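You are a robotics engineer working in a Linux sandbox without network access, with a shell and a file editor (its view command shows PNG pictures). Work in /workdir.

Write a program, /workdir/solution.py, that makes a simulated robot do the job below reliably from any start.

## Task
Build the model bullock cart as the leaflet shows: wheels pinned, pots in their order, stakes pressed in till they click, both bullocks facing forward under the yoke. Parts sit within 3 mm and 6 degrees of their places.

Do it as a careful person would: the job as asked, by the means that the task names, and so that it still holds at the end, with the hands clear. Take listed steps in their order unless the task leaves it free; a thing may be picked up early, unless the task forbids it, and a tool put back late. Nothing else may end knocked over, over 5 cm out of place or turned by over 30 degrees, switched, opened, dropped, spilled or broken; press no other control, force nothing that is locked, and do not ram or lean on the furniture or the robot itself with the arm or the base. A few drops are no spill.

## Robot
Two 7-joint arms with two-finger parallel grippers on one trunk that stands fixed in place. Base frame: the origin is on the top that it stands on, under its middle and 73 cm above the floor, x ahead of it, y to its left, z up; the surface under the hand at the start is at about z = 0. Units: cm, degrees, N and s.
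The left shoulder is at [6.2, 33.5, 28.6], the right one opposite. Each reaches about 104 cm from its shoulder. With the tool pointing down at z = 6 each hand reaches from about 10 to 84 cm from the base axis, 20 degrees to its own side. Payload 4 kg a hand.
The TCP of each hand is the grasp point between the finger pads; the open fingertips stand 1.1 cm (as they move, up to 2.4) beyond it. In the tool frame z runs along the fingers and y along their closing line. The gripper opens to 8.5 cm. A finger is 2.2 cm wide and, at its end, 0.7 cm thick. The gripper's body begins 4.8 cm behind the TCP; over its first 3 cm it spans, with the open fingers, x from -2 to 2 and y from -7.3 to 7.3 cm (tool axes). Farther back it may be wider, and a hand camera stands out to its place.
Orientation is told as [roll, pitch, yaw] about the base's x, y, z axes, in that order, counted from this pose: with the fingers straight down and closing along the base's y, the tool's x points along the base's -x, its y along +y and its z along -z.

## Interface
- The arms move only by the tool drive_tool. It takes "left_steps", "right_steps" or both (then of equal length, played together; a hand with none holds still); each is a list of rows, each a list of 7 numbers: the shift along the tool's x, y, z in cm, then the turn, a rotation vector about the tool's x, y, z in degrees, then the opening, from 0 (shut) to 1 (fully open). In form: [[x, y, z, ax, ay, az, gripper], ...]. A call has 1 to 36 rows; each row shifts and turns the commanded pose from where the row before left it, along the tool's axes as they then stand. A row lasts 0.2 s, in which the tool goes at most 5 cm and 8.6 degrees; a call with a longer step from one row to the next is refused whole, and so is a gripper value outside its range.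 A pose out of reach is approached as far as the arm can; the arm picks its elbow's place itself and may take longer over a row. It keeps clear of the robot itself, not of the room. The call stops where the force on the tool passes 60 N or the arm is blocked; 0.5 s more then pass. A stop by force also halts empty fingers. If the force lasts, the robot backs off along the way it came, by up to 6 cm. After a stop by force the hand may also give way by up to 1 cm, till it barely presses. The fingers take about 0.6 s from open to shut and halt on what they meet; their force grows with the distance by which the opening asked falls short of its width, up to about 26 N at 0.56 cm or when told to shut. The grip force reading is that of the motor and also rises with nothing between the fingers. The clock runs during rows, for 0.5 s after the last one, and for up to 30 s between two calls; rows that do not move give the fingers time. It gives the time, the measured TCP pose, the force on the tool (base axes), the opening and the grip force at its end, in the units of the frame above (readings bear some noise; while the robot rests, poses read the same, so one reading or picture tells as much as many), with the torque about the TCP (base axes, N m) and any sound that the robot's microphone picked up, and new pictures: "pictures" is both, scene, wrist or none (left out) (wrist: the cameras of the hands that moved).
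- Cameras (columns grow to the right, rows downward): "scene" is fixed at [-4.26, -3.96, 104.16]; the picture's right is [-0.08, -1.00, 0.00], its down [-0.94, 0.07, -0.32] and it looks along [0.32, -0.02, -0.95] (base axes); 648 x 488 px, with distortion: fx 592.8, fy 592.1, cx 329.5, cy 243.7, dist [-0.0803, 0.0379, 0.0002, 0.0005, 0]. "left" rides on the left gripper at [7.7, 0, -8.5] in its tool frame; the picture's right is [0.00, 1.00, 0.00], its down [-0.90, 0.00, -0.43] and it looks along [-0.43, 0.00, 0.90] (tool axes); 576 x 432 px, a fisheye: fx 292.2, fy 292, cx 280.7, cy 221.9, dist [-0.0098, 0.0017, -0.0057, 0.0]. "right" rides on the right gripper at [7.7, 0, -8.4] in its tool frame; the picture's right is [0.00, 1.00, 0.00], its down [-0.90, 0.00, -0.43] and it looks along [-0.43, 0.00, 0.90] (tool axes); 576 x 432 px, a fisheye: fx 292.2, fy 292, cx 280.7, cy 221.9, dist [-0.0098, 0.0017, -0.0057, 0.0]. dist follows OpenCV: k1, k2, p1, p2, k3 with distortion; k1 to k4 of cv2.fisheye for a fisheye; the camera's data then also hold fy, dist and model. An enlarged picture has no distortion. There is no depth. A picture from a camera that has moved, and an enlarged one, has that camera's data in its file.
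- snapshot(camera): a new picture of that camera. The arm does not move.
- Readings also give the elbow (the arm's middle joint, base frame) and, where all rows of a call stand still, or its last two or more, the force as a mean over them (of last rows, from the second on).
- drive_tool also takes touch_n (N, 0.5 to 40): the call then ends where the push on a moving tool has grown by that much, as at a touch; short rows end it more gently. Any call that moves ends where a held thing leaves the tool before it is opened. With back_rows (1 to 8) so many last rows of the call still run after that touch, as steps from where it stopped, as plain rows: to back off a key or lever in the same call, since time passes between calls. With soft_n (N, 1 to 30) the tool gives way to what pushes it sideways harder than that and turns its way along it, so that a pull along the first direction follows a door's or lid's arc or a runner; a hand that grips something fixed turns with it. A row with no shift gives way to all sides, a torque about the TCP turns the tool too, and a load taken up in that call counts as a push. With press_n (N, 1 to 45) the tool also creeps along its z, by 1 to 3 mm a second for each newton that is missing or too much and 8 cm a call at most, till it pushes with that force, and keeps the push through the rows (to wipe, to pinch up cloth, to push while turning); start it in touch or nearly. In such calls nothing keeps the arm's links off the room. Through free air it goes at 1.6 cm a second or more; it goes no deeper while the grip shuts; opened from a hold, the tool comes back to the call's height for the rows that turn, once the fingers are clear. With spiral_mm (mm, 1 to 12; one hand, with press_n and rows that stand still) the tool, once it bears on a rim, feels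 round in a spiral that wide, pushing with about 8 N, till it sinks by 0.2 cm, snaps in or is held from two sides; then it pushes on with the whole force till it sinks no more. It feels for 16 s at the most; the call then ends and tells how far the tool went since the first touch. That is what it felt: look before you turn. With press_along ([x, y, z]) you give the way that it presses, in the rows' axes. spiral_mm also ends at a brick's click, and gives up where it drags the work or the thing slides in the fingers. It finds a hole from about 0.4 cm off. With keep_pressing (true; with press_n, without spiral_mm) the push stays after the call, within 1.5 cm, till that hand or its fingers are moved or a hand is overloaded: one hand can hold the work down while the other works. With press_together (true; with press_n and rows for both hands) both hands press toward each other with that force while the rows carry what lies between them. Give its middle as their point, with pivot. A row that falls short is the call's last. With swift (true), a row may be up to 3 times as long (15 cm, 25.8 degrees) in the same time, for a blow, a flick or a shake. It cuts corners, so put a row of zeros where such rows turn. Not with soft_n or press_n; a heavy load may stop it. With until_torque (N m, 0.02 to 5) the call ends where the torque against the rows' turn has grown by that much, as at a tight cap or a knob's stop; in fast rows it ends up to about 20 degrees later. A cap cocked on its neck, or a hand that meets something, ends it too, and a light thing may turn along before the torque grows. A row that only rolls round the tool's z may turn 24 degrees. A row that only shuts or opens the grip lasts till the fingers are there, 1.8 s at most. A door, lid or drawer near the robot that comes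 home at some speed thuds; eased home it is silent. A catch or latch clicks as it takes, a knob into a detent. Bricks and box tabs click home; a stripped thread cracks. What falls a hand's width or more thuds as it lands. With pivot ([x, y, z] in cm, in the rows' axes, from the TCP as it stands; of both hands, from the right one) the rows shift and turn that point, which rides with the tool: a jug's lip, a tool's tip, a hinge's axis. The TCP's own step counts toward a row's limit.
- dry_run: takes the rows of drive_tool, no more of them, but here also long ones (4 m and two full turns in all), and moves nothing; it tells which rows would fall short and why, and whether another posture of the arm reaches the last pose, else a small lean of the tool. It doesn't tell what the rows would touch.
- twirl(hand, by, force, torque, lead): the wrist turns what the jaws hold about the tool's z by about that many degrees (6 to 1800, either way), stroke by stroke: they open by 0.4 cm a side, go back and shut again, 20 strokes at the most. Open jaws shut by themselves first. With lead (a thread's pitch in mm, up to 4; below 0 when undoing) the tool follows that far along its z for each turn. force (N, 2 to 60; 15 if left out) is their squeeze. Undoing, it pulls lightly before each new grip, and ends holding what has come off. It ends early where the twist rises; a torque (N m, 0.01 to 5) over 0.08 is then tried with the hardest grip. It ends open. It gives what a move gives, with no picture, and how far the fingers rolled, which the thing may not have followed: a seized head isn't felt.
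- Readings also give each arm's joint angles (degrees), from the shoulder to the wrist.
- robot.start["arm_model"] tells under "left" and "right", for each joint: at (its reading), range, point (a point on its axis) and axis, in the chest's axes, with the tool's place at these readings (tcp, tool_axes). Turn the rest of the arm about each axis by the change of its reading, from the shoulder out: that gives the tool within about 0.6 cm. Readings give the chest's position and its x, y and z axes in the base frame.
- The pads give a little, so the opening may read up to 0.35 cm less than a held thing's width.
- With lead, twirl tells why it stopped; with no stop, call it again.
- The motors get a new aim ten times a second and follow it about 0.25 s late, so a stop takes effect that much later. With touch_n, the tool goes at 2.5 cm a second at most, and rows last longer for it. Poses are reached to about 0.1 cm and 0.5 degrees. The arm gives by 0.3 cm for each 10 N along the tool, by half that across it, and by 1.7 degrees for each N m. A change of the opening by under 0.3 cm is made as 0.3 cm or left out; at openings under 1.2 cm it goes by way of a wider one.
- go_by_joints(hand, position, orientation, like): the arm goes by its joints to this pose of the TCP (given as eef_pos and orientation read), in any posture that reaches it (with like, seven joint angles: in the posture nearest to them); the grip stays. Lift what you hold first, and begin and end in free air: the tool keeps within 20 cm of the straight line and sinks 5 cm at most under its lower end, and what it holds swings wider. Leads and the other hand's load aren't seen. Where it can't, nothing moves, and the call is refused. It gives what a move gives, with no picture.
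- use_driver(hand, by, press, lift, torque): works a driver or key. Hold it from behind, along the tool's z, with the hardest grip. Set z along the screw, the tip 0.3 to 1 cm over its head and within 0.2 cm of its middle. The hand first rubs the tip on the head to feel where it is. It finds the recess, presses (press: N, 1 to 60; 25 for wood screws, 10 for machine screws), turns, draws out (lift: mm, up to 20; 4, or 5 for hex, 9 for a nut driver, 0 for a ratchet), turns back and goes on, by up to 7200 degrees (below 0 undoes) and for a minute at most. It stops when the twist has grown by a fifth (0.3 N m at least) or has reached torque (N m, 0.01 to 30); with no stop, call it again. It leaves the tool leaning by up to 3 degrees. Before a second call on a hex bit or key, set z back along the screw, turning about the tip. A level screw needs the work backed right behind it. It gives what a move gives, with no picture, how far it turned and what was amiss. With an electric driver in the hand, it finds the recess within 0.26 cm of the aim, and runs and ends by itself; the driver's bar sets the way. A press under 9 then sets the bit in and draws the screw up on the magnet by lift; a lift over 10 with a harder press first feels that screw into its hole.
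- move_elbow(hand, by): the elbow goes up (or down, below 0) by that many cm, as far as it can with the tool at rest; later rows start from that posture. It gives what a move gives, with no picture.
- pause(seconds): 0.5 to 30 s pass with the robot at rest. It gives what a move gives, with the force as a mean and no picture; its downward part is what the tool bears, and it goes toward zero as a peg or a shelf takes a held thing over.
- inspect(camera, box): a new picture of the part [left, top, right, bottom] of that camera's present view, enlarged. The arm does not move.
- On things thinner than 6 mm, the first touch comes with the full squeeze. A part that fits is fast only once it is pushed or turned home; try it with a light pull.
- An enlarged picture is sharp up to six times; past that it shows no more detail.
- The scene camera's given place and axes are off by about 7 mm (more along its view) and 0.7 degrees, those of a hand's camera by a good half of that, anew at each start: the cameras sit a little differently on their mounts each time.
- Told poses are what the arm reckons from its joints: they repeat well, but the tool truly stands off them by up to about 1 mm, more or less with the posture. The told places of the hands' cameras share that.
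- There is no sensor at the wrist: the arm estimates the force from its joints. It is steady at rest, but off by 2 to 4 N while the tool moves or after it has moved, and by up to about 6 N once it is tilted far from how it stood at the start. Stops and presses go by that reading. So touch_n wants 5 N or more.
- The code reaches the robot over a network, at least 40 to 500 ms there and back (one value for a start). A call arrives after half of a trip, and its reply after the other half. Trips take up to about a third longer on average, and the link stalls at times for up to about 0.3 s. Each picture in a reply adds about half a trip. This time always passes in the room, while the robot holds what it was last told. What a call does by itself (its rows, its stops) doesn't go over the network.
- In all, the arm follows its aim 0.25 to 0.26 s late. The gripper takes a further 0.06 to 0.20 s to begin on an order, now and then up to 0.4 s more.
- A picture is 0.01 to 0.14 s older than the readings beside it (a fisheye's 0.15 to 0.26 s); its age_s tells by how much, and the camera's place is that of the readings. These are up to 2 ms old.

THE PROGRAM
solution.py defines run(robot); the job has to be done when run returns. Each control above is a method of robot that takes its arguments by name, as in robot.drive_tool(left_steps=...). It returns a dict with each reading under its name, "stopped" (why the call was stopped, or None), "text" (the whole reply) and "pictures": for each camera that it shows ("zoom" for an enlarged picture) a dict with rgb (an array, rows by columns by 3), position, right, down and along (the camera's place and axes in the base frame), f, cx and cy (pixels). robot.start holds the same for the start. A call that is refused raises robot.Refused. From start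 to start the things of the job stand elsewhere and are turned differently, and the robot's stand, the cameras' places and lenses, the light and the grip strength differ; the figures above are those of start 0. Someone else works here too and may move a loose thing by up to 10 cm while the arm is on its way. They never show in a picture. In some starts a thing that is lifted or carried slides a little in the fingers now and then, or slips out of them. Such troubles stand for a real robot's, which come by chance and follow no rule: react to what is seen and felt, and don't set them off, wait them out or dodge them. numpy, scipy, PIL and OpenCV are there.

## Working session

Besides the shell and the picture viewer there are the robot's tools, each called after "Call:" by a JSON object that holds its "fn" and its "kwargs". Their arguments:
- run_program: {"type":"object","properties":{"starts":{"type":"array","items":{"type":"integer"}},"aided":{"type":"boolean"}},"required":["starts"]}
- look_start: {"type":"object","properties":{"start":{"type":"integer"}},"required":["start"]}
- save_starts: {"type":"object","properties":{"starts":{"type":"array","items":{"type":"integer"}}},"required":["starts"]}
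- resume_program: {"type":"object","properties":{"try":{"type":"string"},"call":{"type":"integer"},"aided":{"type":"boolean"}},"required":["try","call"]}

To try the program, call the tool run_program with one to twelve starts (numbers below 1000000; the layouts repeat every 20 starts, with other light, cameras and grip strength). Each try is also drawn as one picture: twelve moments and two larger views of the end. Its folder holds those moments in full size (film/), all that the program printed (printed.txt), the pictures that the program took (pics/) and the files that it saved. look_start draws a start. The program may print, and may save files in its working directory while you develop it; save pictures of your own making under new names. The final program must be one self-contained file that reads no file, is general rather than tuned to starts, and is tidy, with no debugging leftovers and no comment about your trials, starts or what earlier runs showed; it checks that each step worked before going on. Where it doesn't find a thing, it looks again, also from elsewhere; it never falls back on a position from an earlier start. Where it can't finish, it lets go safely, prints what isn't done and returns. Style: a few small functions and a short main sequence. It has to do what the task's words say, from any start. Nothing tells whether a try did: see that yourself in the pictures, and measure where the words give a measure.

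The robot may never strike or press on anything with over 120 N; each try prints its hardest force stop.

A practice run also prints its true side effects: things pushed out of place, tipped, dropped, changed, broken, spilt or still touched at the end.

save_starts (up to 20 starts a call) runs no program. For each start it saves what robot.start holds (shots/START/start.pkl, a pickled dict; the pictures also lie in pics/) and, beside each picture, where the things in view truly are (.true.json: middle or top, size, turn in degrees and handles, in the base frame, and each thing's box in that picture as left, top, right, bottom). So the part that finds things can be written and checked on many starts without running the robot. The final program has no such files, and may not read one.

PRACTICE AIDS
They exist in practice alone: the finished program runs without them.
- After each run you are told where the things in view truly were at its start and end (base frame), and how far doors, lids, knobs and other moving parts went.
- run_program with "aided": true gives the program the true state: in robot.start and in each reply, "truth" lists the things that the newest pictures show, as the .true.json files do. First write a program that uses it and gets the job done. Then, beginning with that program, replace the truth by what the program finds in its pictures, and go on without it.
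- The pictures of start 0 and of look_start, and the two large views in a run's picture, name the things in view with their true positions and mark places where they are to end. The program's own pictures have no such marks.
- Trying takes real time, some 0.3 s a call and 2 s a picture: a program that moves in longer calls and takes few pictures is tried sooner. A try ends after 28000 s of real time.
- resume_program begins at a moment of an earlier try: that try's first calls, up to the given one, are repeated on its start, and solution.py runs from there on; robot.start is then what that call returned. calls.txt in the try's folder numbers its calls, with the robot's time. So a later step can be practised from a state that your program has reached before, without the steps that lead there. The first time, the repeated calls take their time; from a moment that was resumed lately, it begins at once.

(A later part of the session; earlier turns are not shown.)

```bash
cd /workdir; cat src/a_head.py src/b_shape.py src/c_parts.py src/d_kinds.py
```

```text
"""Builds the model bullock cart with two arms, guided by the hand cameras. Units: cm, degrees, N."""
import itertools
from collections import Counter
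from dataclasses import dataclass, field, replace
from functools import cached_property, lru_cache

import cv2
import numpy as np
from scipy.ndimage import gaussian_filter1d, maximum_filter
from scipy.spatial import ConvexHull
from scipy.spatial.distance import cdist
from scipy.spatial.transform import Rotation

X, Y, Z = np.eye(3)


class Trouble(Exception):
    """A step did not work."""


class NoWay(Trouble):
    """A hand cannot get to where it should."""


# ---------------------------------------------------------------- poses (4 x 4 matrices)

def unit(v):
    return v / np.maximum(np.linalg.norm(v, axis=-1, keepdims=True), 1e-9)


def frame(position=(0, 0, 0), axes=np.eye(3)):
    pose = np.eye(4)
    pose[:3, :3], pose[:3, 3] = axes, position
    return pose


def shift(x=0.0, y=0.0, z=0.0):
    return frame((x, y, z))


def turn(axis, degrees):
    return frame(axes=Rotation.from_rotvec(np.radians(degrees) * np.asarray(axis)).as_matrix())


def inverse(pose):
    return frame(-pose[:3, :3].T @ pose[:3, 3], pose[:3, :3].T)


def placed(pose, points):
    return np.asarray(points) @ pose[:3, :3].T + pose[:3, 3]


def nudged(pose, step):
    """The pose shifted by step[:3] and turned about its own origin by step[3:], along the outer axes."""
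    return frame(pose[:3, 3] + step[:3], Rotation.from_rotvec(step[3:], degrees=True).as_matrix() @ pose[:3, :3])


def step_between(a, b):
    """The step that nudges pose a into pose b."""
    return np.r_[b[:3, 3] - a[:3, 3], Rotation.from_matrix(b[:3, :3] @ a[:3, :3].T).as_rotvec(degrees=True)]


def alike(a, b, distance):
    """Whether two poses lie within this distance and eight degrees of each other."""
    return np.linalg.norm(a[:3, 3] - b[:3, 3]) < distance and np.trace(a[:3, :3].T @ b[:3, :3]) > 2.98


def angle_between(u, v):
    return np.degrees(np.arccos(np.clip(unit(u) @ unit(v), -1, 1)))


FINGERS_DOWN = turn(Y, 180)


# ---------------------------------------------------------------- shapes

# Each paint's hue, its tolerance (degrees) and its least strength, measured from the colour of bare wood.
HUES = {"red": (-10, 18, 0.35), "pink": (28, 12, 0.3), "purple": (74, 16, 0.3), "blue": (120, 16, 0.35),
        "teal": (171, 13, 0.3), "green": (-155, 18, 0.25), "yellow": (-77, 14, 0.33), "orange": (-44, 13, 0.33),
        "white": (130, 45, 0.08)}
PAINTS = ["plain", *HUES]


class Shape:
    """A rigid thing: points on its edges to match in pictures, and convex blocks that stand for its bulk."""

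    def __init__(self, edges=np.zeros((0, 14)), blocks=()):
        self.edges, self.blocks = edges, list(blocks)
        self.points, self.tangents, self.side_a, self.side_b = (edges[:, i:i + 3] for i in (0, 3, 6, 9))
        self.paints, self.weights = edges[:, 12].astype(int), edges[:, 13]

    def __add__(self, other):
        return Shape(np.vstack([self.edges, other.edges]), self.blocks + other.blocks)

    def at(self, pose):
        directions = (self.edges[:, 3:12].reshape(-1, 3) @ pose[:3, :3].T).reshape(-1, 9)
        edges = np.hstack([placed(pose, self.points), directions, self.edges[:, 12:]])
        return Shape(edges, [block.at(pose) for block in self.blocks])

    def plain(self, weight):
        """The same shape without its paint, and with edges that count so much."""
        return Shape(self.edges * np.r_[np.ones(12), 0, weight], self.blocks)

    def bulk(self):
        return Shape(blocks=self.blocks)

    def corners(self):
        return np.vstack([block.corners for block in self.blocks])

    def coat(self, count=50):
        """Points just under the painted surface, each with its paint and weight."""
        painted = np.flatnonzero(self.paints)
        odds = self.weights[painted] / self.weights[painted].sum()
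        picks = painted[np.searchsorted(np.cumsum(odds), (np.arange(count) + 0.5) / count)]
        points = self.points[picks] - 0.25 * unit(self.side_a[picks] + self.side_b[picks])
        return np.c_[points, self.paints[picks], np.full(count, 1 / count)]


class Block:
    """A convex solid."""

    def __init__(self, corners, planes=None):
        self.corners = np.asarray(corners, float)
        self.planes = np.unique(ConvexHull(self.corners).equations.round(4), axis=0) if planes is None else planes
        self.middle = (self.corners.min(0) + self.corners.max(0)) / 2
        self.radius = np.linalg.norm(self.corners - self.middle, axis=1).max()

    def at(self, pose):
        return Block(placed(pose, self.corners), self.planes @ inverse(pose))

    def slimmed(self, by):
        """The block with its sides drawn in."""
        return Block(self.corners, self.planes + np.outer(1 - np.abs(self.planes[:, 2]), [0, 0, 0, by]))

    def distance(self, points):
        """About how far the points lie outside; below zero inside."""
        return (points @ self.planes[:, :3].T + self.planes[:, 3]).max(1)

    def hides(self, points, eye):
        at_points = points @ self.planes[:, :3].T + self.planes[:, 3] + 0.02
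        at_eye = self.planes[:, :3] @ eye + self.planes[:, 3] + 0.02
        crossing = at_points / np.where(np.abs(at_points - at_eye) < 1e-9, 1e-9, at_points - at_eye)
        enters = np.where(at_points > at_eye, crossing, 0).max(1)
        leaves = np.where(at_points <= at_eye, crossing, 1).min(1)
        return np.maximum(enters, 0) < np.minimum(leaves, 1)


def clearance(points, wants, blocks):
    """The least room that the points have to spare beyond what they want, up to 1 cm."""
    wants = np.broadcast_to(wants, len(points))
    gaps = cdist([block.middle for block in blocks], points) - [[block.radius] for block in blocks] - wants
    near = [(block, np.flatnonzero(row < 1)) for block, row in zip(blocks, gaps) if row.min() < 1]
    return min([1.0] + [(block.distance(points[which]) - wants[which]).min() for block, which in near])


def inside(points, blocks):
    return np.any([np.zeros(len(points), bool)] + [block.distance(points) < 0 for block in blocks], axis=0)


def together(shapes):
    return sum(shapes, Shape())


def mesh_edges(vertices, faces, paint, weight, spacing):
    """Points along every edge that two faces share, with the normals of both."""
    sides = {}
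    for face in faces:
        ring = vertices[list(face)]
        normal = unit(np.cross(ring, np.roll(ring, -1, 0)).sum(0))
        for pair in zip(face, face[1:] + face[:1]):
            sides.setdefault(tuple(sorted(pair)), []).append(normal)
    rows = []
    for (i, j), normals in sides.items():
        along = vertices[j] - vertices[i]
        length = np.linalg.norm(along)
        if len(normals) == 2 and length > 1e-6:
            count = int(length / spacing + 0.713) or 1
            share = weight * min(length / count / spacing, 1.0)
            for k in range(count):
                point = vertices[i] + along * (k + 0.5) / count
                rows.append(np.r_[point, along / length, normals[0], normals[1], PAINTS.index(paint), share])
    return np.array(rows)


def bands(rings, size):
    """Faces between successive rings of vertices."""
    return [(r * size + i, r * size + (i + 1) % size, (r + 1) * size + (i + 1) % size, (r + 1) * size + i)
            for r in range(rings - 1) for i in range(size)]


def circle(radius, z, sides):
    angles = np.arange(sides) * 2 * np.pi / sides
    return np.c_[radius * np.cos(angles), radius * np.sin(angles), np.full(sides, z)]


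def column(radius, low, high):
    return Block(np.vstack([circle(radius, z, 12) for z in (low, high)]))


def lathe(profile, paint, cores=(), weight=1.0, sides=24, spacing=0.2):
    """A body of revolution about z. The (radius, z) profile has the material on its left;
    each core (first, last) names a stretch of it that is convex."""
    vertices = np.vstack([circle(r, z, sides) for r, z in profile])
    blocks = [Block(np.vstack([circle(r, z, 12) for r, z in profile[a:b + 1]])) for a, b in cores]
    return Shape(mesh_edges(vertices, bands(len(profile), sides), paint, weight, spacing), blocks)


def prism(outline, low, high, paint, cores=None, weight=1.0, spacing=0.3):
    """An anticlockwise (x, y) outline drawn out along z; each core lists corners that span a convex piece."""
    n = len(outline)
    vertices = np.array([(x, y, z) for z in (low, high) for x, y in outline], float)
    faces = bands(2, n) + [tuple(range(n - 1, -1, -1)), tuple(range(n, 2 * n))]
    blocks = [Block(vertices[[i + k for i in core for k in (0, n)]]) for core in cores or [range(n)]]
    return Shape(mesh_edges(vertices, faces, paint, weight, spacing), blocks)


def box(xs, ys, zs, paint="plain", **style):
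    return prism([(xs[0], ys[0]), (xs[1], ys[0]), (xs[1], ys[1]), (xs[0], ys[1])], *zs, paint, **style)


def hole(x, y, z, radius, paint="plain", **style):
    """The mouth of a hole in a face that looks up."""
    return lathe([(radius + 0.1, z), (radius, z), (radius + 0.1, z - 0.01)], paint, **style).at(shift(x, y))


def peg(x, y, low, high, radius, paint="plain", **style):
    profile = [(radius, low), (radius, high - 0.3), (radius / 2, high), (0, high)]
    return lathe(profile, paint, [(0, 3)], sides=16, **style).at(shift(x, y))


# ---------------------------------------------------------------- the model's parts
# The cart's frame lies on the table under the middle of the deck: x forward, y to its left.
# Each part's frame is set so that the part goes home along its own -z.

TRAY_Z, BOARD_Z, AXLE_Z, POLE_Z, DECK_Z = 0.6, 1.5, 6.3, 8.1, 8.5
WELL_XS, STAKE_XS, STAKE_Y, PIN_Y, WHEEL_Y = (-4.6, 0, 4.6), (-6, 0, 6), 3.2, 7.65, 5.7
BULLOCK_X, BULLOCK_Y, YOKE_X = 14.1, 3.8, 18.3
SIDES = (-1, 1)


def cart_shape():
    axle = [(0, -8.7), (0.4, -8.7), (0.6, -8.4), (0.6, 8.4), (0.4, 8.7), (0, 8.7)]
    pieces = [box((-7.95, 24.95), (-7.45, 7.45), (0.08, BOARD_Z - 0.05), weight=0.3, spacing=0.6),
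              box((-7.5, 7.5), (-4, 4), (7.1, DECK_Z)),
              box((-0.9, 0.9), (-4.5, 4.5), (5.4, 7.1)).bulk(),
              box((-1.0, 1.0), (-2.5, 2.5), (BOARD_Z, 5.4)).bulk(),
              lathe(axle, "plain", [(0, 5)], weight=0.5, spacing=0.3).at(shift(z=AXLE_Z) @ turn(X, 90)),
              box((7.5, 17.5), (-0.48, 0.48), (7.2, POLE_Z)),
              box((17.5, 19.08), (-0.98, 0.98), (7.2, POLE_Z)),
              peg(YOKE_X, 0, POLE_Z, 9.7, 0.3)]
    pieces += [hole(x, 0, DECK_Z, 1.33) for x in WELL_XS]
    for side in SIDES:
        pieces += [hole(x, side * STAKE_Y, DECK_Z, 0.32, sides=16, weight=2) for x in STAKE_XS]
        pieces += [hole(0, side * PIN_Y, AXLE_Z + 0.575, 0.24, sides=16, weight=2)]
        pieces += [peg(BULLOCK_X + x, side * BULLOCK_Y, BOARD_Z, 2.6, 0.275, weight=2) for x in (-1.2, 1.2)]
    return together(pieces)


def wheel_shape():
    rim = [(3.6, -0.495), (4.4, -0.495), (4.49, -0.4), (4.49, 0.4), (4.4, 0.495), (3.6, 0.495), (3.6, -0.495)]
    hub = [(0.65, -1.1), (1.1, -1.1), (1.1, 1.1), (0.65, 1.1), (0.65, -1.1)]
    felloe = box((3.65, 4.35), (-1.1, 1.1), (-0.52, 0.52)).bulk()
    spokes = Shape(blocks=[column(3.6, -0.25, 0.25)])
    return together([lathe(rim, "red", sides=48, spacing=0.3), lathe(hub, "yellow", [(1, 2)]), spokes]
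                    + [felloe.at(turn(Z, angle)) for angle in range(0, 360, 30)])


def pin_shape():
    profile = [(0, -1.6), (0.1, -1.6), (0.2, -1.33), (0.2, 0), (0.52, 0), (0.595, 0.08), (0.595, 1.05), (0.47, 1.2),
               (0, 1.2)]
    return lathe(profile, "yellow", [(0, 3), (4, 8)], spacing=0.12)


def pot_shape(paint):
    profile = [(0, 0), (1.11, 0), (1.24, 0.19), (1.24, 1.05), (1.69, 1.99), (1.76, 2.29), (1.7, 2.67), (0.93, 3.8),
               (0.92, 4.25), (1.25, 4.62), (1.25, 4.98), (0, 4.98)]
    return lathe(profile, paint, [(0, 3), (3, 7), (7, 8), (8, 11)], sides=32)


def stake_shape():
    profile = [(0, -0.7), (0.17, -0.7), (0.31, -0.46), (0.31, 0), (0.59, 0.03), (0.59, 0.55), (0.52, 0.78),
               (0.59, 1.05), (0.59, 2.35), (0.52, 2.6), (0.59, 2.75), (0.59, 3.3), (0.275, 3.3), (0.275, 4.32),
               (0.14, 4.6), (0, 4.6)]
    return lathe(profile, "yellow", [(0, 3), (4, 11), (12, 15)], spacing=0.12)


def bar_shape(length, holes, paint):
    mouths = together(hole(x, 0, 0.5, 0.38, weight=2) for x in holes)
    bar = box((-length / 2, length / 2), (-0.692, 0.692), (-0.5, 0.5), paint)
    return (bar + mouths + mouths.at(turn(X, 180))).at(shift(z=0.5))


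def bullock_shape():
    side = [(2.33, 0.5), (3.37, 0.5), (3.46, 2.85), (4.58, 3.44), (5.57, 4.85), (7.04, 4.52), (7.87, 5.0), (7.79, 5.62),
            (6.44, 7.25), (5.82, 7.28), (5.38, 6.22), (3.18, 6.2), (2.76, 7.15), (1.95, 7.28), (1.34, 6.26),
            (-1.97, 6.08), (-3.11, 6.19), (-3.88, 5.52), (-3.7, 3.0), (-3.38, 0.5), (-2.33, 0.5), (-2.15, 2.52),
            (-1.66, 3.0), (1.58, 2.95), (2.24, 2.48)]
    cores = [(0, 1, 2, 23, 24), (18, 19, 20, 21, 22), (2, 3, 4, 10, 11, 14, 15, 16, 17, 18, 22, 23),
             (4, 5, 6, 7, 8, 9, 10), (11, 12, 13, 14)]
    horn = lathe([(0.2, 7.2), (0.09, 9.05)], "blue", [(0, 1)], sides=8).bulk()
    return together([prism(side, -0.96, 0.96, "plain", cores, weight=0.6).at(turn(X, 90)),
                     box((-2.0, 0.77), (-1.02, 1.02), (3.6, 6.34), "pink", weight=1.5),
                     box((-4, 4), (-1.13, 1.13), (0, 0.5), "green", weight=0.6),
                     horn.at(shift(6.05, 0.7)), horn.at(shift(6.05, -0.7))])


def tray_shape():
    long_side, short_side = (box((-half, half), (-0.22, 0.22), (0, 1.6), spacing=0.6) for half in (14.4, 10.4))
    corner = long_side.at(shift(y=10.2)) + short_side.at(shift(x=14.2) @ turn(Z, 90))
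    return corner + corner.at(turn(Z, 180)) + box((-14, 14), (-10, 10), (0, TRAY_Z)).bulk()


def fingertip_z(width):
    """How far the fingertips stand beyond the TCP; they swing out as they shut."""
    return 1.2 + np.sqrt(5.7 ** 2 - (width / 2 - 0.55) ** 2) - np.sqrt(5.7 ** 2 - 3.7 ** 2)


def finger_shape():
    """One finger, from the middle of its pad's tip."""
    corner = [(0.62 + 0.48 * np.cos(a), 0.48 * np.sin(a) - 0.48) for a in np.radians([0, 22.5, 45, 67.5, 90])]
    pad = prism([(-1.1, -3.75), (1.1, -3.75), *corner, *[(-x, z) for x, z in corner[::-1]]], -0.66, 0, "plain",
                spacing=0.2)
    back = prism([(-3.2, 0.66), (-0.65, 0.66), (-0.65, 1.15), (-1.14, 1.345), (-3.2, 1.345)], -0.7, 0.7, "plain",
                 spacing=0.2)
    return pad.at(turn(X, 90)) + back.at(turn(Y, -90))


FINGER = finger_shape()
PALM = together([box((-2, 2), (-2.2, 2.2), (-7.5, -4.8)), box((-3.8, 3.8), (-4.2, 4.2), (-19, -7.5)),
                 box((-5.9, -3.6), (-1.5, 1.5), (-13, -8.0))]).bulk()
CAMERA_AND_WRIST = box((3.8, 9.6), (-1.6, 1.6), (-13.5, -8.0)).blocks + [column(4.8, -36, -19)]


@lru_cache
def gripper_shape(width):
    """The gripper at this opening, in the tool's frame, without its camera."""
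    y, z = width / 2, fingertip_z(width)
    knuckle = Block([(x, *p) for x in (-1.5, 1.5) for p in ((y + 0.15, z - 3.2), (y + 1.45, z - 3.2), (0.5, -8), (2, -8))])
    elbow = 7.0 + 0.05 * y
    link = Block([(x, *p) for x in (-1.4, 1.4)
                  for p in ((y + 1, z - 3.7), (y + 3.1, z - 4.6), (elbow, z - 9.8), (3, -9))])
    finger = FINGER.at(shift(0, y, z)) + Shape(blocks=[knuckle, link])
    return finger + finger.at(turn(Z, 180)) + PALM


def hand_blocks(tool, width):
    return [block.at(tool) for block in gripper_shape(round(width, 1)).blocks + CAMERA_AND_WRIST]


# ---------------------------------------------------------------- kinds of things

SUPPORTS = (TRAY_Z, 0.0, BOARD_Z, DECK_Z)
SPINS = [turn(Z, angle) for angle in range(0, 360, 15)]


@dataclass(eq=False)
class Kind:
    """What all things of one sort share."""
    name: str
    shape: Shape
    stored: np.ndarray                                  # how it stands at first, but for its place and heading
    fallen: list = field(default_factory=list)          # the other ways in which it can lie
    rack: Shape = Shape()                               # what holds it while it stands so
    twins: list = field(default_factory=lambda: [np.eye(4)])        # turns that leave it looking the same
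    pinches: list = field(default_factory=list)         # where the pads may hold it while it goes into its seat
    rescues: list = field(default_factory=list)         # where else, to lift it when it has fallen
    entry: float = 0.0                                  # how far it slides into its seat
    coat: np.ndarray = None

    def __post_init__(self):
        self.coat = self.shape.coat() if self.coat is None else self.coat

    @property
    def round(self):
        return len(self.twins) >= len(SPINS)

    def rests(self):
        """One such thing in each of the ways in which it may be found, the first one as it is stored."""
        lowest = [placed(pose, self.shape.points)[:, 2].min() for pose in self.fallen]
        return [Thing(self, self.stored, self.rack)] + [Thing(self, shift(z=z - low) @ pose) for z in SUPPORTS
                                                        for pose, low in zip(self.fallen, lowest)]


@dataclass(eq=False)
class Thing:
    kind: Kind
    pose: np.ndarray
    extra: Shape = Shape()                              # bulk that goes with it: its rack, or what is built on it
    stray: bool = False                                 # whether it has left the place where it was stored

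    @property
    def shape(self):
        return self.kind.shape + self.extra

    @property
    def blocks(self):
        return [block.at(self.pose) for block in self.shape.blocks]

    @property
    def coat(self):
        """The points of its coat that lie open, where they are now."""
        coat = self.kind.coat[~inside(self.kind.coat[:, :3], self.extra.blocks)]
        return np.c_[placed(self.pose, coat[:, :3]), coat[:, 3], coat[:, 4] / coat[:, 4].clip(0).sum()]


def pattern(paint, painted, bare):
    """A coat made of points that show the paint and points that do not."""
    return np.array([(*point, PAINTS.index(paint), sign / len(painted))
                     for points, sign in ((painted, 1), (bare, -1)) for point in points])


def pinch(width, x=0.0, z=0.0, roll=0.0):
    """A place for the pads (its z is the way in, its y the closing line), and the thing's width there."""
    return shift(x, 0, z) @ turn(X, roll) @ FINGERS_DOWN, width


def bar_kind(name, length, holes, paint, pinch_xs):
    twins = [shift(z=0.5) @ turn(Z, a) @ turn(X, b) @ shift(z=-0.5) for a in (0, 180) for b in (0, 180)]
    rescues = [pinch(width, x, 0.5, roll) for x in (3, 0, length / 2 - 0.8) for width, roll in ((1.0, 90), (1.4, 0))]
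    return Kind(name, bar_shape(length, holes, paint), shift(z=TRAY_Z), [np.eye(4), turn(X, 90)], twins=twins,
                pinches=[pinch(1.4, x, 0.9) for x in pinch_xs], rescues=rescues, entry=1.3 if len(holes) > 1 else 1.6)


def pot_kind(paint):
    return Kind(paint + " pot", pot_shape(paint), shift(z=TRAY_Z), [np.eye(4), turn(Y, 77), turn(Y, 101), turn(Y, 180)],
                twins=SPINS, pinches=[pinch(2.5, z=4.75)], rescues=[pinch(3.5, z=2.2), pinch(2.5, z=0.2)], entry=0.8)


def cart_kind():
    green = [(x, 0, POLE_Z) for x in np.arange(8, 19, 0.5)] + [(x, y, 8.3) for x in WELL_XS for y in (-0.6, 0, 0.6)]
    bare = [(x, 0, DECK_Z) for x in (-6.8, -2.3, 2.3, 6.4, 6.8)] + [(x, 0, POLE_Z) for x in (19.8, 20.2, 20.6)]
    return Kind("cart", cart_shape(), np.eye(4), coat=pattern("green", green, bare))


def leaflet_kind():
    sheet = box((0.7, 30.5), (-21, 21), (-0.3, 0), spacing=0.6).at(LEAFLET_SLOPE)
    margins = [(1.2, y, 0) for y in np.linspace(-20, 20, 16)] + [(x, y, 0) for x in (3, 6, 9) for y in (-20, 20)]
    beside = [(x, y, 0) for x in (0.5, 2, 4) for y in (-22.5, 22.5)] + [(-1.2, y, 0) for y in np.linspace(-20, 20, 16)]
    return Kind("leaflet", sheet + Shape(blocks=[Block([*sheet.corners(), (18, -21, 0), (18, 21, 0)])]), np.eye(4),
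                coat=pattern("white", placed(LEAFLET_SLOPE, margins), beside))


LEAFLET_SLOPE = turn(Y, -60)
LEAFLET = leaflet_kind()
CART = cart_kind()
TRAY = Kind("tray", tray_shape(), np.eye(4), coat=np.zeros((0, 5)))
WHEEL = Kind("wheel", wheel_shape(), shift(z=5.1) @ turn(X, 90), [turn(X, 10), turn(X, 90)],
             box((-4, 4), (-5.1, -2.2), (-1.2, 1.2)).bulk(), SPINS + [spin @ turn(X, 180) for spin in SPINS],
             [(shift(x=4.1) @ turn(Y, -90) @ turn(Z, 90), 1.0)], [pinch(2.2, z=0.9)], 4.1)
PIN = Kind("linchpin", pin_shape(), shift(z=2.4), [turn(Y, 90), turn(Y, 180)],
           box((-1.1, 1.1), (-1.1, 1.1), (-2.4, 0)).bulk(), SPINS, [pinch(1.19, z=0.9)],
           [pinch(0.4, z=-1.3), pinch(2.8, z=-0.2, roll=90)], 1.6)
STAKE = Kind("stake", stake_shape(), shift(z=1.5), [turn(Y, 90)], box((-1.2, 1.2), (-1.2, 1.2), (-1.5, 0)).bulk(),
             SPINS, [pinch(1.19, z=2.3)],
             [pinch(1.19, z=0.2), pinch(1.19, z=1.0), pinch(5.3, z=1.95, roll=90), pinch(0.55, z=4.6)], 0.7)
POTS = {paint: pot_kind(paint) for paint in ("orange", "purple", "teal")}
RAIL = bar_kind("rail", 14.4, STAKE_XS, "blue", (2.3, 6.4))
YOKE = bar_kind("yoke", 11.6, [0], "red", [0])
BULLOCK = Kind("bullock", bullock_shape(), shift(z=TRAY_Z),
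               [turn(X, 90), turn(X, -90)] + [turn(Y, pitch) for pitch in (0, 52, 197, 270)],
               pinches=[pinch(2.0, x, z) for x, z in ((-0.6, 5.7), (2.4, 6.2), (4.3, 5.7))],
               rescues=[pinch(3.35, -0.3, 4.65, 90), pinch(3.35, -0.3, 4.65, -90), pinch(2.0, -0.6, 4.7)], entry=1.1)
KIT = {WHEEL: 2, BULLOCK: 2, RAIL: 2, YOKE: 1, **dict.fromkeys(POTS.values(), 1), STAKE: 6, PIN: 2}
```

```bash
cd /workdir; cat src/e_view.py src/f_find.py src/g_arm.py
```

```text
# ---------------------------------------------------------------- pictures

class View:
    """One picture from a hand's camera, with the tool's pose and the jaws' width at that moment."""

    def __init__(self, picture, tool, mount, width=0.0, tint=np.ones(3)):
        self.picture, self.tool, self.width, self.tint = picture, tool, width, tint
        self.pose = tool @ mount
        self.rgb = picture["rgb"]
        self.focal = np.array([picture["f"], picture.get("fy", picture["f"])])
        self.centre = np.array([picture["cx"], picture["cy"]])
        self.bend = np.asarray(picture["dist"], float) if picture.get("model") == "fisheye" else None
        self.size = np.array(self.rgb.shape[1::-1])

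    @cached_property
    def paints(self):
        """For each paint, how surely each pixel shows it; in place of "plain", whether the pixel shows anything."""
        shades = cv2.GaussianBlur(np.float32(self.rgb), (0, 0), 0.8) / np.float32(self.tint) + 0.05
        chroma = np.log(shades[..., 0] / shades[..., 1]) + 1j * np.log(shades[..., 2] / shades[..., 1])
        hue, strength, lit = np.angle(chroma, deg=True), np.abs(chroma), np.clip(shades.max(2) / 0.15 - 1.7, 0, 1)
        maps = [lit * np.clip(2 - np.abs((hue - middle + 180) % 360 - 180) / tolerance * 1.4, 0, 1)
                * np.clip(strength / least * 1.5 - 1, 0, 1) for middle, tolerance, least in HUES.values()]
        return np.float16([lit, *maps])

    def pixels(self, points):
        """Where points given in the camera's own frame appear."""
        if self.bend is None:
            return points[..., :2] / np.maximum(points[..., 2:], 1e-3) * self.focal + self.centre
        off_axis = np.maximum(np.hypot(points[..., 0], points[..., 1]), 1e-9)
        angle = np.minimum(np.arctan2(off_axis, points[..., 2]), 1.5)
        bent = angle * np.polyval([*self.bend[::-1], 1], angle ** 2)
        return points[..., :2] * (bent / off_axis)[..., None] * self.focal + self.centre

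    def project(self, points):
        return self.pixels(placed(inverse(self.pose), points))

    def rays(self, pixels):
        flat = (np.asarray(pixels, float).reshape(-1, 2) - self.centre) / self.focal
        if self.bend is not None:
            flat = cv2.fisheye.undistortPoints(flat[:, None], np.eye(3), self.bend)[:, 0]
        return unit(np.c_[flat, np.ones(len(flat))]) @ self.pose[:3, :3].T

    def on_level(self, pixels, z):
        """The points at height z that the pixels show."""
        rays, eye = self.rays(pixels), self.pose[:3, 3]
        return eye + rays * (z - eye[2]) / np.minimum(rays[:, 2:], -1e-3)

    def shows(self, pixels, margin=3):
        inside = ((pixels > margin) & (pixels < self.size - 1 - margin)).all(-1)
        return inside if self.bend is None else inside & (np.linalg.norm(pixels - self.centre, axis=-1) < 305)


def sample(image, pixels, border=cv2.BORDER_REPLICATE):
    """The image between its pixels; pixels has the shape (rows, columns, 2)."""
    return cv2.remap(np.float32(image), np.float32(pixels), None, cv2.INTER_LINEAR, borderMode=border)


def hidden(points, eye, blocks):
    result = np.zeros(len(points), bool)
    sight = unit(points - eye)
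    for block in blocks:
        offset = block.middle - eye
        near = np.flatnonzero(~result & (offset @ offset - (sight @ offset) ** 2 < block.radius ** 2))
        if len(near):
            result[near] = block.hides(points[near], eye)
    return result


class Outline:
    """The edge points of a shape that a view shows, with their pixels and the pixel directions across them."""

    def __init__(self, view, shape, pose, hiders=()):
        to_camera = inverse(view.pose) @ pose
        eye = inverse(to_camera)[:3, 3]
        sight = unit(eye - shape.points)
        facing_a, facing_b = (shape.side_a * sight).sum(1), (shape.side_b * sight).sum(1)
        rim = facing_a * facing_b < 0
        crease = (np.minimum(facing_a, facing_b) > 0.15) & ((shape.side_a * shape.side_b).sum(1) < 0.6)
        keep = np.flatnonzero((rim | crease) & (np.abs((shape.tangents * sight).sum(1)) < 0.93))
        keep = keep[view.shows(view.pixels(placed(to_camera, shape.points[keep])))]
        outward = unit(shape.side_a[keep] + shape.side_b[keep])
        lifted = shape.points[keep] + 0.04 * outward
        own, covered = hidden(lifted, eye, shape.blocks), hidden(placed(pose, lifted), view.pose[:3, 3], hiders)
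        self.covered = shape.weights[keep] @ (covered & ~own & rim[keep] & (shape.paints[keep] > 0))
        keep, lifted = keep[~own & ~covered], lifted[~own & ~covered]
        self.view, self.points, self.rim = view, shape.points[keep], rim[keep]
        self.paints, self.weights = shape.paints[keep], shape.weights[keep]
        local = placed(to_camera, self.points)
        self.pixels = view.pixels(local)
        self.along = unit(view.pixels(local + 0.02 * shape.tangents[keep] @ to_camera[:3, :3].T) - self.pixels)
        self.across = self.along[:, ::-1] * [1, -1]
        inward = ((view.pixels(placed(to_camera, lifted)) - self.pixels) * self.across).sum(1) < 0
        self.across[inward] *= -1
        self.scale = view.focal[0] / np.linalg.norm(local, axis=1)

    def find_edges(self, reach):
        """For each point, the four clearest picture edges within reach (cm): their offsets (pixels) and clarity."""
        span = int(np.clip(reach * np.median(self.scale), 3, 40)) + 3
        offsets = np.arange(-span, span + 0.1, 0.5)
        line = self.pixels[:, None] + offsets[:, None] * self.across[:, None]
        colours = sum(sample(self.view.rgb, line + k * self.along[:, None]) for k in (-1.2, 0, 1.2)) / 3
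        slope = np.linalg.norm(gaussian_filter1d(colours, 1.6, axis=1, order=1), axis=2) * 2
        before, here, after = slope[:, :-2], slope[:, 1:-1], slope[:, 2:]
        peaks = np.where((here >= before) & (here > after), here, 0)
        best = np.argsort(-peaks, axis=1)[:, :4]
        before, here, after, peaks = (np.take_along_axis(a, best, 1) for a in (before, here, after, peaks))
        self.found = offsets[1:-1][best] + 0.25 * (before - after) / np.minimum(before - 2 * here + after, -1e-6)
        self.clarity = peaks ** 2 / (peaks ** 2 + 6.0 ** 2 + (0.4 * peaks[:, :1]) ** 2)

    def contrast(self):
        """For each point of the painted silhouette, how well its paint fills the inside and stops at the edge."""
        chosen = np.flatnonzero(self.rim & (self.paints > 0))
        step = self.across[chosen] * np.maximum(0.2 * self.scale[chosen, None], 2)
        columns, rows = np.clip(self.pixels[chosen] + [-step, step], 0, self.view.size - 1).round().astype(int).T
        inside, outside = self.view.paints[self.paints[chosen, None], rows, columns].T
        return inside * (1 - 0.7 * outside), self.weights[chosen]

    def offsets(self, to_camera):
        """How far the points move across their edges when the shape stands at to_camera instead."""
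        return ((self.view.pixels(placed(to_camera, self.points)) - self.pixels) * self.across).sum(1)

    def pull(self, offsets, slack):
        """The gap to the likeliest picture edge for each point, and how far it can be trusted."""
        gaps = self.found - offsets[:, None]
        width = np.hypot(slack * self.scale, 0.6)[:, None]
        likely = self.clarity * np.exp(-0.5 * (gaps / width) ** 2)
        best = likely.argmax(1)[:, None]
        return np.take_along_axis(gaps, best, 1)[:, 0], np.take_along_axis(likely, best, 1)[:, 0]


def align(sights, relate, leeway, reach=0.25):
    """Finds the numbers x, each within about its leeway of zero, that lay shapes onto their pictures' edges.

    sights lists (view, shape, hiders); relate(x) gives for each the poses (of the camera, of the shape).
    Returns x and the share of edge points that agree."""
    leeway = np.asarray(leeway, float)
    x, agreement = np.zeros(len(leeway)), 0.0
    probes = np.vstack([np.zeros(len(x)), 1e-3 * np.eye(len(x))])
    for slack in (reach, reach / 2, min(reach / 4, 0.06), 0.025):
        outlines, used = [], []
        for k, ((view, shape, hiders), (camera, pose)) in enumerate(zip(sights, relate(x))):
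            outline = Outline(view, shape, view.pose @ inverse(camera) @ pose, hiders)
            if len(outline.points) > 3:
                outline.find_edges(2 * slack)
                outlines.append(outline)
                used.append(k)
        if not outlines:
            return x, 0.0
        moves = np.array([np.concatenate([o.offsets(inverse(pairs[k][0]) @ pairs[k][1]) for o, k in zip(outlines, used)])
                          for pairs in map(relate, x + probes)])
        slopes, start = (moves[1:] - moves[0]).T / 1e-3, x
        weights = np.concatenate([o.weights for o in outlines])
        noise = np.concatenate([np.hypot(0.04 * o.scale, 0.8) for o in outlines])
        ends = np.cumsum([len(o.points) for o in outlines])[:-1]
        for width in slack * np.array([1, 1, 0.8, 0.8, 0.6, 0.6]):
            pulls = [o.pull(part, width) for o, part in zip(outlines, np.split(slopes @ (x - start), ends))]
            gaps, trust = (np.concatenate(column) for column in zip(*pulls))
            weighted = slopes.T * (weights * trust / noise ** 2)
            information = weighted @ slopes + np.diag(leeway ** -2)
            x = x + np.linalg.solve(information, weighted @ gaps - x / leeway ** 2)
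        agreement = weights @ np.minimum(trust / 0.4, 1) / weights.sum()
    return x, agreement


# ---------------------------------------------------------------- finding things

CELL = 0.3
FLOOR_PLAN = np.stack(np.meshgrid(np.arange(2, 68, CELL), np.arange(-70, 58, CELL), indexing="ij"), -1)
SURE, FOUND, STILL_THERE = 0.5, 0.17, 0.1               # the least marks: for large things, for parts, for a second look
CREDIT = 0.2                                            # the likeness granted to a known thing whose paint is hidden
# Leeways: how far a fit may shift a thing along x, y, z and turn it about them.
AT_REST, TUMBLED = (0.5, 0.5, 0.003, 0.2, 0.2, 8), (0.7, 0.7, 0.7, 15, 15, 12)
ON_TABLE, SEATED, TOPPLED = (0.4, 0.4, 0.03, 0.15, 0.15, 2), (0.1, 0.1, 0.05, 3, 3, 3), (0.15, 0.15, 0.05, 15, 15, 3)
UNMOVED, SLID, OFFERED = (0.1, 0.02, 0.004, 0.3, 0.1, 0.3), (0.3, 0.02, 0.3, 0.7, 6, 0.7), (0.15, 0.15, 0.15, 2, 2, 2)


def hiders_for(view, blocks):
    return blocks + [block.at(view.tool) for block in gripper_shape(round(view.width, 1)).blocks]


def likeness(sights, poses):
    """How well a shape's paints fill its silhouette in its views, from 0 to 1."""
    if not sights[0][1].paints.any():
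        return 1.0
    outlines = [Outline(view, shape, pose, hiders) for (view, shape, hiders), pose in zip(sights, poses)]
    marks, weights = (np.concatenate(column) for column in zip(*(outline.contrast() for outline in outlines)))
    return marks @ weights / (weights.sum() + 0.25 * sum(outline.covered for outline in outlines) + 3)


def fit(views, thing, blocks, leeway=AT_REST, reach=0.4, credit=0.0):
    """Lays a thing's edges onto the views. Returns a mark from 0 to 1, and the thing where it fits."""
    sights = [(view, thing.shape, hiders_for(view, blocks)) for view in views]
    step, agreement = align(sights, lambda x: [(view.pose, nudged(thing.pose, x)) for view in views], leeway, reach)
    step[3:] -= thing.kind.round * thing.pose[:3, 2] * (thing.pose[:3, 2] @ step[3:])
    pose = nudged(thing.pose, step)
    return agreement ** 2 * max(likeness(sights, [pose] * len(views)), credit) ** 0.5, replace(thing, pose=pose)


def refit(views, thing, blocks, leeway):
    """The better of a near and a wide fit, for a thing that should be about where it was."""
    return max((fit(views, thing, blocks, leeway, reach, CREDIT) for reach in (0.15, 0.35)), key=lambda pair: pair[0])


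def overlaps(thing, blocks):
    return inside(thing.coat[:, :3], blocks).mean() > 0.25


def apart_by(thing, other):
    """How far the outline of one thing strays from that of another."""
    points = thing.kind.shape.points
    return cdist(placed(thing.pose, points[::5]), placed(other.pose, points)).min(1).max()


class Survey:
    """The paints that several views show, gathered level by level over the table, or only around a spot on it.
    Known things are left out."""

    def __init__(self, views, known=(), spot=None):
        self.area = True if spot is None else np.linalg.norm(FLOOR_PLAN - spot, axis=2) < 18
        self.views, self.masks = views, [np.ones(view.rgb.shape[:2], np.uint8) for view in views]
        for (view, mask), thing in itertools.product(zip(views, self.masks), known):
            outline = cv2.convexHull(np.int32(view.project(placed(thing.pose, thing.kind.shape.points))))
            cv2.polylines(cv2.fillConvexPoly(mask, outline, 0), [outline], True, 0, 5)
        self.pixels, self.layer = lru_cache(1)(self.pixels), lru_cache(80)(self.layer)

    def pixels(self, level):
        points = np.dstack([FLOOR_PLAN, np.full(FLOOR_PLAN.shape[:2], level * CELL)])
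        return [np.float32(view.project(points)) for view in self.views]

    def layer(self, paint, level):
        painted, seen = (sum(sample(view.paints[k] * mask, pixels, cv2.BORDER_CONSTANT)
                             for view, mask, pixels in zip(self.views, self.masks, self.pixels(level))) for k in (paint, 0))
        return cv2.GaussianBlur(painted / (seen + 0.5), (0, 0), 0.6)

    def hints(self, thing):
        """The likeliest places and headings for a thing that rests as this one does, each with a mark."""
        coat = thing.coat[np.argsort(thing.coat[:, 2])]
        middle = np.r_[(coat.min(0) + coat.max(0))[:2] / 2, 0]
        spread = np.linalg.norm(coat[:, :2] - middle[:2], axis=1).max()
        upright = thing.kind.round and abs(thing.pose[2, 2]) > 0.99
        headings = [0] if upright else np.linspace(0, 360, 2 * int(np.clip(6 * spread, 12, 60)), endpoint=False)
        (rows, columns), border = FLOOR_PLAN.shape[:2], int(spread / CELL) + 1
        padded = lru_cache(lambda paint, level: np.pad(self.layer(paint, level), border))
        layers = [padded(int(paint), round(z / CELL)) for z, paint in coat[:, 2:4]]
        marks = np.zeros((len(headings), rows, columns), np.float32)
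        for total, heading in zip(marks, headings):
            cells = np.round(placed(turn(Z, heading), coat[:, :3] - middle)[:, :2] / CELL).astype(int) + border
            for layer, (i, j), weight in zip(layers, cells, coat[:, 4]):
                cv2.scaleAdd(layer[i:i + rows, j:j + columns], weight, total, total)
        peaks = np.argwhere(self.area & (marks > 0.2) & (marks == maximum_filter(marks, (5, 7, 7), mode="wrap")))
        return [(marks[h, i, j],
                 replace(thing, pose=shift(*FLOOR_PLAN[i, j]) @ turn(Z, headings[h]) @ shift(*-middle) @ thing.pose))
                for h, i, j in peaks[np.argsort(-marks[tuple(peaks.T)])[:60]]]

    def likeliest(self, rests, count, blocks):
        hints = sorted((hint for rest in rests for hint in self.hints(rest)), key=lambda hint: -hint[0])
        return list(itertools.islice((thing for _, thing in hints if not overlaps(thing, blocks)), count))

    def find(self, rest, count, blocks, least=FOUND):
        """Up to so many things that rest as this one does and stand clear of the blocks."""
        fits = [fit(self.views, hint, blocks) for hint in self.likeliest([rest], 6 * count + 2, blocks)]
        things = []
        for mark, thing in sorted(fits, key=lambda pair: -pair[0]):
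            if mark > least and len(things) < count and not overlaps(thing, blocks):
                things.append(thing)
                blocks = blocks + thing.blocks
        return things

    def find_stray(self, kind, blocks):
        """The best fit of a thing that lies or leans on the blocks in any way, or None; and how many views agree."""
        def plausible(mark, thing):
            points = placed(thing.pose, kind.shape.points)
            rests = points[:, 2].min() > -0.4 and clearance(points, 0.3, blocks) < 0
            return mark > FOUND and rests and not overlaps(thing, blocks)

        hints = self.likeliest(kind.rests(), 30, blocks)
        lying, leaning = ([pair for pair in (fit(self.views, hint, blocks, *freedom) for hint in hints) if plausible(*pair)]
                          for freedom in ((AT_REST, 0.4), (TUMBLED, 0.6)))
        fits = lying + [(mark / 1.3, thing) for mark, thing in leaning if all(apart_by(thing, flat) > 0.4 for _, flat in lying)]
        if not fits:
            return hints[0] if hints else None, 0
        thing = max(fits, key=lambda pair: pair[0])[1]
        return thing, sum(fit([view], thing, blocks, SEATED, 0.15)[0] > FOUND for view in self.views)


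def read_pot_order(view, leaflet):
    """The pots' paints from rear to front in the leaflet's plan, where they show as discs in line with the pole."""
    step, pitch = 0.1, 18
    sheet = np.stack(np.meshgrid(np.arange(1.5, 10, step), np.arange(-20, 20, step), [0], indexing="ij"), -1)[:, :, 0]
    pixels = view.project(placed(leaflet.pose @ LEAFLET_SLOPE, sheet))
    shown = {paint: cv2.GaussianBlur(sample(view.paints[PAINTS.index(paint)], pixels, cv2.BORDER_CONSTANT), (0, 0), blur)
             for paint, blur in (*((paint, 3) for paint in POTS), ("green", 1))}
    marks = {order: max(np.min([np.roll(shown[paint], way * pitch * k, 1) for k, paint in enumerate((*order, "green"))],
                               axis=0).max() for way in SIDES) for order in itertools.permutations(POTS)}
    best, second = sorted(marks, key=marks.get, reverse=True)[:2]
    return best if marks[best] > 0.15 + 2 * marks[second] else None


# ---------------------------------------------------------------- the arms

MOUNT = frame((7.7, 0, -8.45), np.array([[0, 1, 0], [-0.903, 0, -0.4296], [-0.4296, 0, 0.903]]).T)
FULL_WIDTH = 8.5


class Arm:
    """The chain of one arm's joints, to tell what it can reach and in what posture."""

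    def __init__(self, start, side):
        model = start["arm_model"][side]
        self.chest = frame(start["chest position"], np.array(start["chest axes"]).T)
        self.at, self.points, self.axes = np.array(model["at"]), np.array(model["point"]), unit(np.array(model["axis"]))
        self.tool = frame(model["tcp"], Rotation.from_matrix(np.array(model["tool_axes"]).T).as_matrix())
        self.low, self.high = np.array(model["range"]).T + np.array([[7, 7, 7, 18, 7, 7, 7], [-7, -7, -7, -4, -7, -7, -7]])
        self.shoulder = placed(self.chest, self.points[1])
        self.wrist_length = np.linalg.norm(self.points[5] - model["tcp"])

    def forward(self, angles):
        """The tool's pose, and how it moves for a degree of each joint."""
        pose, points, axes = self.chest, [], []
        turns = Rotation.from_rotvec(self.axes * (angles - self.at)[:, None], degrees=True).as_matrix()
        for point, axis, turned in zip(self.points, self.axes, turns):
            points.append(placed(pose, point))
            axes.append(pose[:3, :3] @ axis)
            pose = pose @ frame(point - turned @ point, turned)
        pose = pose @ self.tool
        return pose, np.vstack([np.radians(np.cross(axes, pose[:3, 3] - points)).T, np.transpose(axes)])

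    def reach(self, tool):
        """The way from the shoulder to the wrist at this pose of the tool."""
        return tool[:3, 3] - self.wrist_length * tool[:3, 2] - self.shoulder

    def posture(self, goal):
        """Joint angles with the elbow up that reach the goal, or None."""
        reach = self.reach(goal)
        if not 25.5 < np.linalg.norm(reach) < 72.5:
            return None
        heading = np.degrees(np.arctan2(reach[1], reach[0])) * np.sign(self.axes[0, 2])
        angles = np.array([heading, 20.0, 0, 110, 0, 50, 0])
        for count in range(60):
            pose, jacobian = self.forward(angles)
            error = step_between(pose, goal)
            if count > 8 and np.abs(error).max() < 0.1:
                return angles
            free = np.ones(7)
            for _ in range(2):
                solver = np.linalg.pinv(jacobian * free, 1e-3)
                settle = np.array([0, 0, -0.5 * angles[2], 0, 0, 0, 0]) * free * (count < 30)
                change = solver @ error + settle - solver @ (jacobian @ settle)
                free = 1.0 - (((angles <= self.low) & (change < 0)) | ((angles >= self.high) & (change > 0)))
            angles = angles + change * min(1, 25 / max(np.abs(change).max(), 1e-9))
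            if count < 12:
                angles[6] = (angles[6] + 180) % 360 - 180
            angles = np.clip(angles, self.low, self.high) if count >= 12 else angles
            if count == 8 and ((angles < self.low) | (angles > self.high)).any():
                angles[6] = np.clip(angles[6], self.low[6], self.high[6])
        return None


class Hand:
    """One arm with its gripper and camera. Both hands share the latest readings."""

    def __init__(self, robot, side, readings):
        self.robot, self.side, self.readings = robot, side, readings
        self.arm, self.sign = Arm(robot.start, side), 1 if side == "left" else -1
        self.mount, self.tint = MOUNT, np.ones(3)
        self.opening, self.heard = FULL_WIDTH, ""
        self.load, self.span = None, 0.0                # the held thing, placed in the tool's frame, and its width
        self.goal, self.mishaps = None, []              # where it was last sent, and where something went wrong
        self.border = 0.0                               # the y at which its own side of the table ends

    @property
    def pose(self):
        axes = Rotation.from_euler("xyz", self.readings[self.side + "_orientation"], degrees=True).as_matrix()
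        return frame(self.readings[self.side + "_eef_pos"], axes) @ FINGERS_DOWN

    @property
    def width(self):
        return self.readings[self.side + "_width"]

    @property
    def angles(self):
        return np.array(self.readings[self.side + "_joint angles"])

    @property
    def push(self):
        """How hard the tool bears down."""
        return self.readings[self.side + "_ft_force"][2]

    @property
    def held(self):
        return replace(self.load, pose=self.pose @ self.load.pose)

    @property
    def blocks(self):
        return hand_blocks(self.pose, self.width) + (self.held.blocks if self.load else [])

    def order(self, control, **arguments):
        """Calls a control and makes sure that a held thing is still there. Returns why it was stopped, if so."""
        try:
            reply = getattr(self.robot, control)(**arguments)
        except self.robot.Refused as refusal:
            raise Trouble(f"the {self.side} arm refused a move: {refusal}") from None
        self.readings.update(reply)
        self.heard += " ".join(line for line in reply["text"].splitlines() if line.startswith("heard"))
        if self.load and self.width < max(self.span - 0.5, self.span / 2):
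            name = self.load.kind.name
            self.load, self.span = self.load if self.width > 0.2 else None, self.width
            raise Trouble(f"the {name} slipped from the {self.side} hand's grip")
        return reply["stopped"]

    def follow(self, poses, **options):
        """Drives through the poses, one a row. Returns whether a touch that was asked for ended it."""
        rows = [[*map(float, step_between(np.eye(4), inverse(last) @ pose)), float(min(self.opening / FULL_WIDTH, 1))]
                for last, pose in zip([self.pose] + poses, poses)]
        for first in range(0, len(rows), 36):
            stopped = self.order("drive_tool", **{self.side + "_steps": rows[first:first + 36]}, **options)
            if stopped and not options:
                raise Trouble(f"the {self.side} hand was stopped: {stopped}")
            if stopped:
                return True
        return False

    def move(self, *goals, stride=3.0, **options):
        """Drives in straight lines through the goals, by stride cm a row at most."""
        poses = []
        for last, goal in zip((self.pose, *goals), goals):
            step = step_between(last, goal)
            count = int(max(np.linalg.norm(step[:3]) / stride, np.linalg.norm(step[3:]) / 7.5)) + 1
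            poses += [nudged(last, step * (k + 1) / count) for k in range(count)]
        return self.follow(poses, **options)

    def swing(self, goal):
        """Rises well above the work and goes to the goal by the joints, into the posture with the elbow up."""
        self.move(shift(z=max(34 - self.pose[2, 3], 0)) @ self.pose)
        orientation = Rotation.from_matrix((goal @ FINGERS_DOWN)[:3, :3]).as_euler("xyz", degrees=True)
        self.order("go_by_joints", hand=self.side, position=goal[:3, 3].tolist(), orientation=orientation.tolist(),
                   like=self.arm.posture(goal).tolist())

    def raise_elbow(self):
        """Brings the elbow back up between shoulder and wrist if it has drifted aside."""
        aside = unit(np.cross(self.arm.reach(self.pose), Z))
        if abs(aside @ (self.readings[self.side + "_elbow"] - self.arm.shoulder)) > 8:
            self.order("move_elbow", hand=self.side, by=30)

    def open_to(self, width):
        self.opening = width
        self.follow([self.pose])

    def look(self, points=None):
        """A picture from the hand's camera: all that it sees, or enlarged around the points."""
        if points is None:
            picture = self.robot.snapshot(camera=self.side)["pictures"][self.side]
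        else:
            whole = View(self.robot.start["pictures"][self.side], self.pose, self.mount)
            pixels = whole.project(points)
            half = np.clip(np.ptp(pixels, axis=0).max() / 2 + 12, 48, 200)
            middle = np.clip((pixels.min(0) + pixels.max(0)) / 2, half, whole.size - half)
            part = np.r_[middle - half, middle + half].astype(int).tolist()
            picture = self.robot.inspect(camera=self.side, box=part)["pictures"]["zoom"]
        return View(picture, self.pose, self.mount, self.width, self.tint)
```

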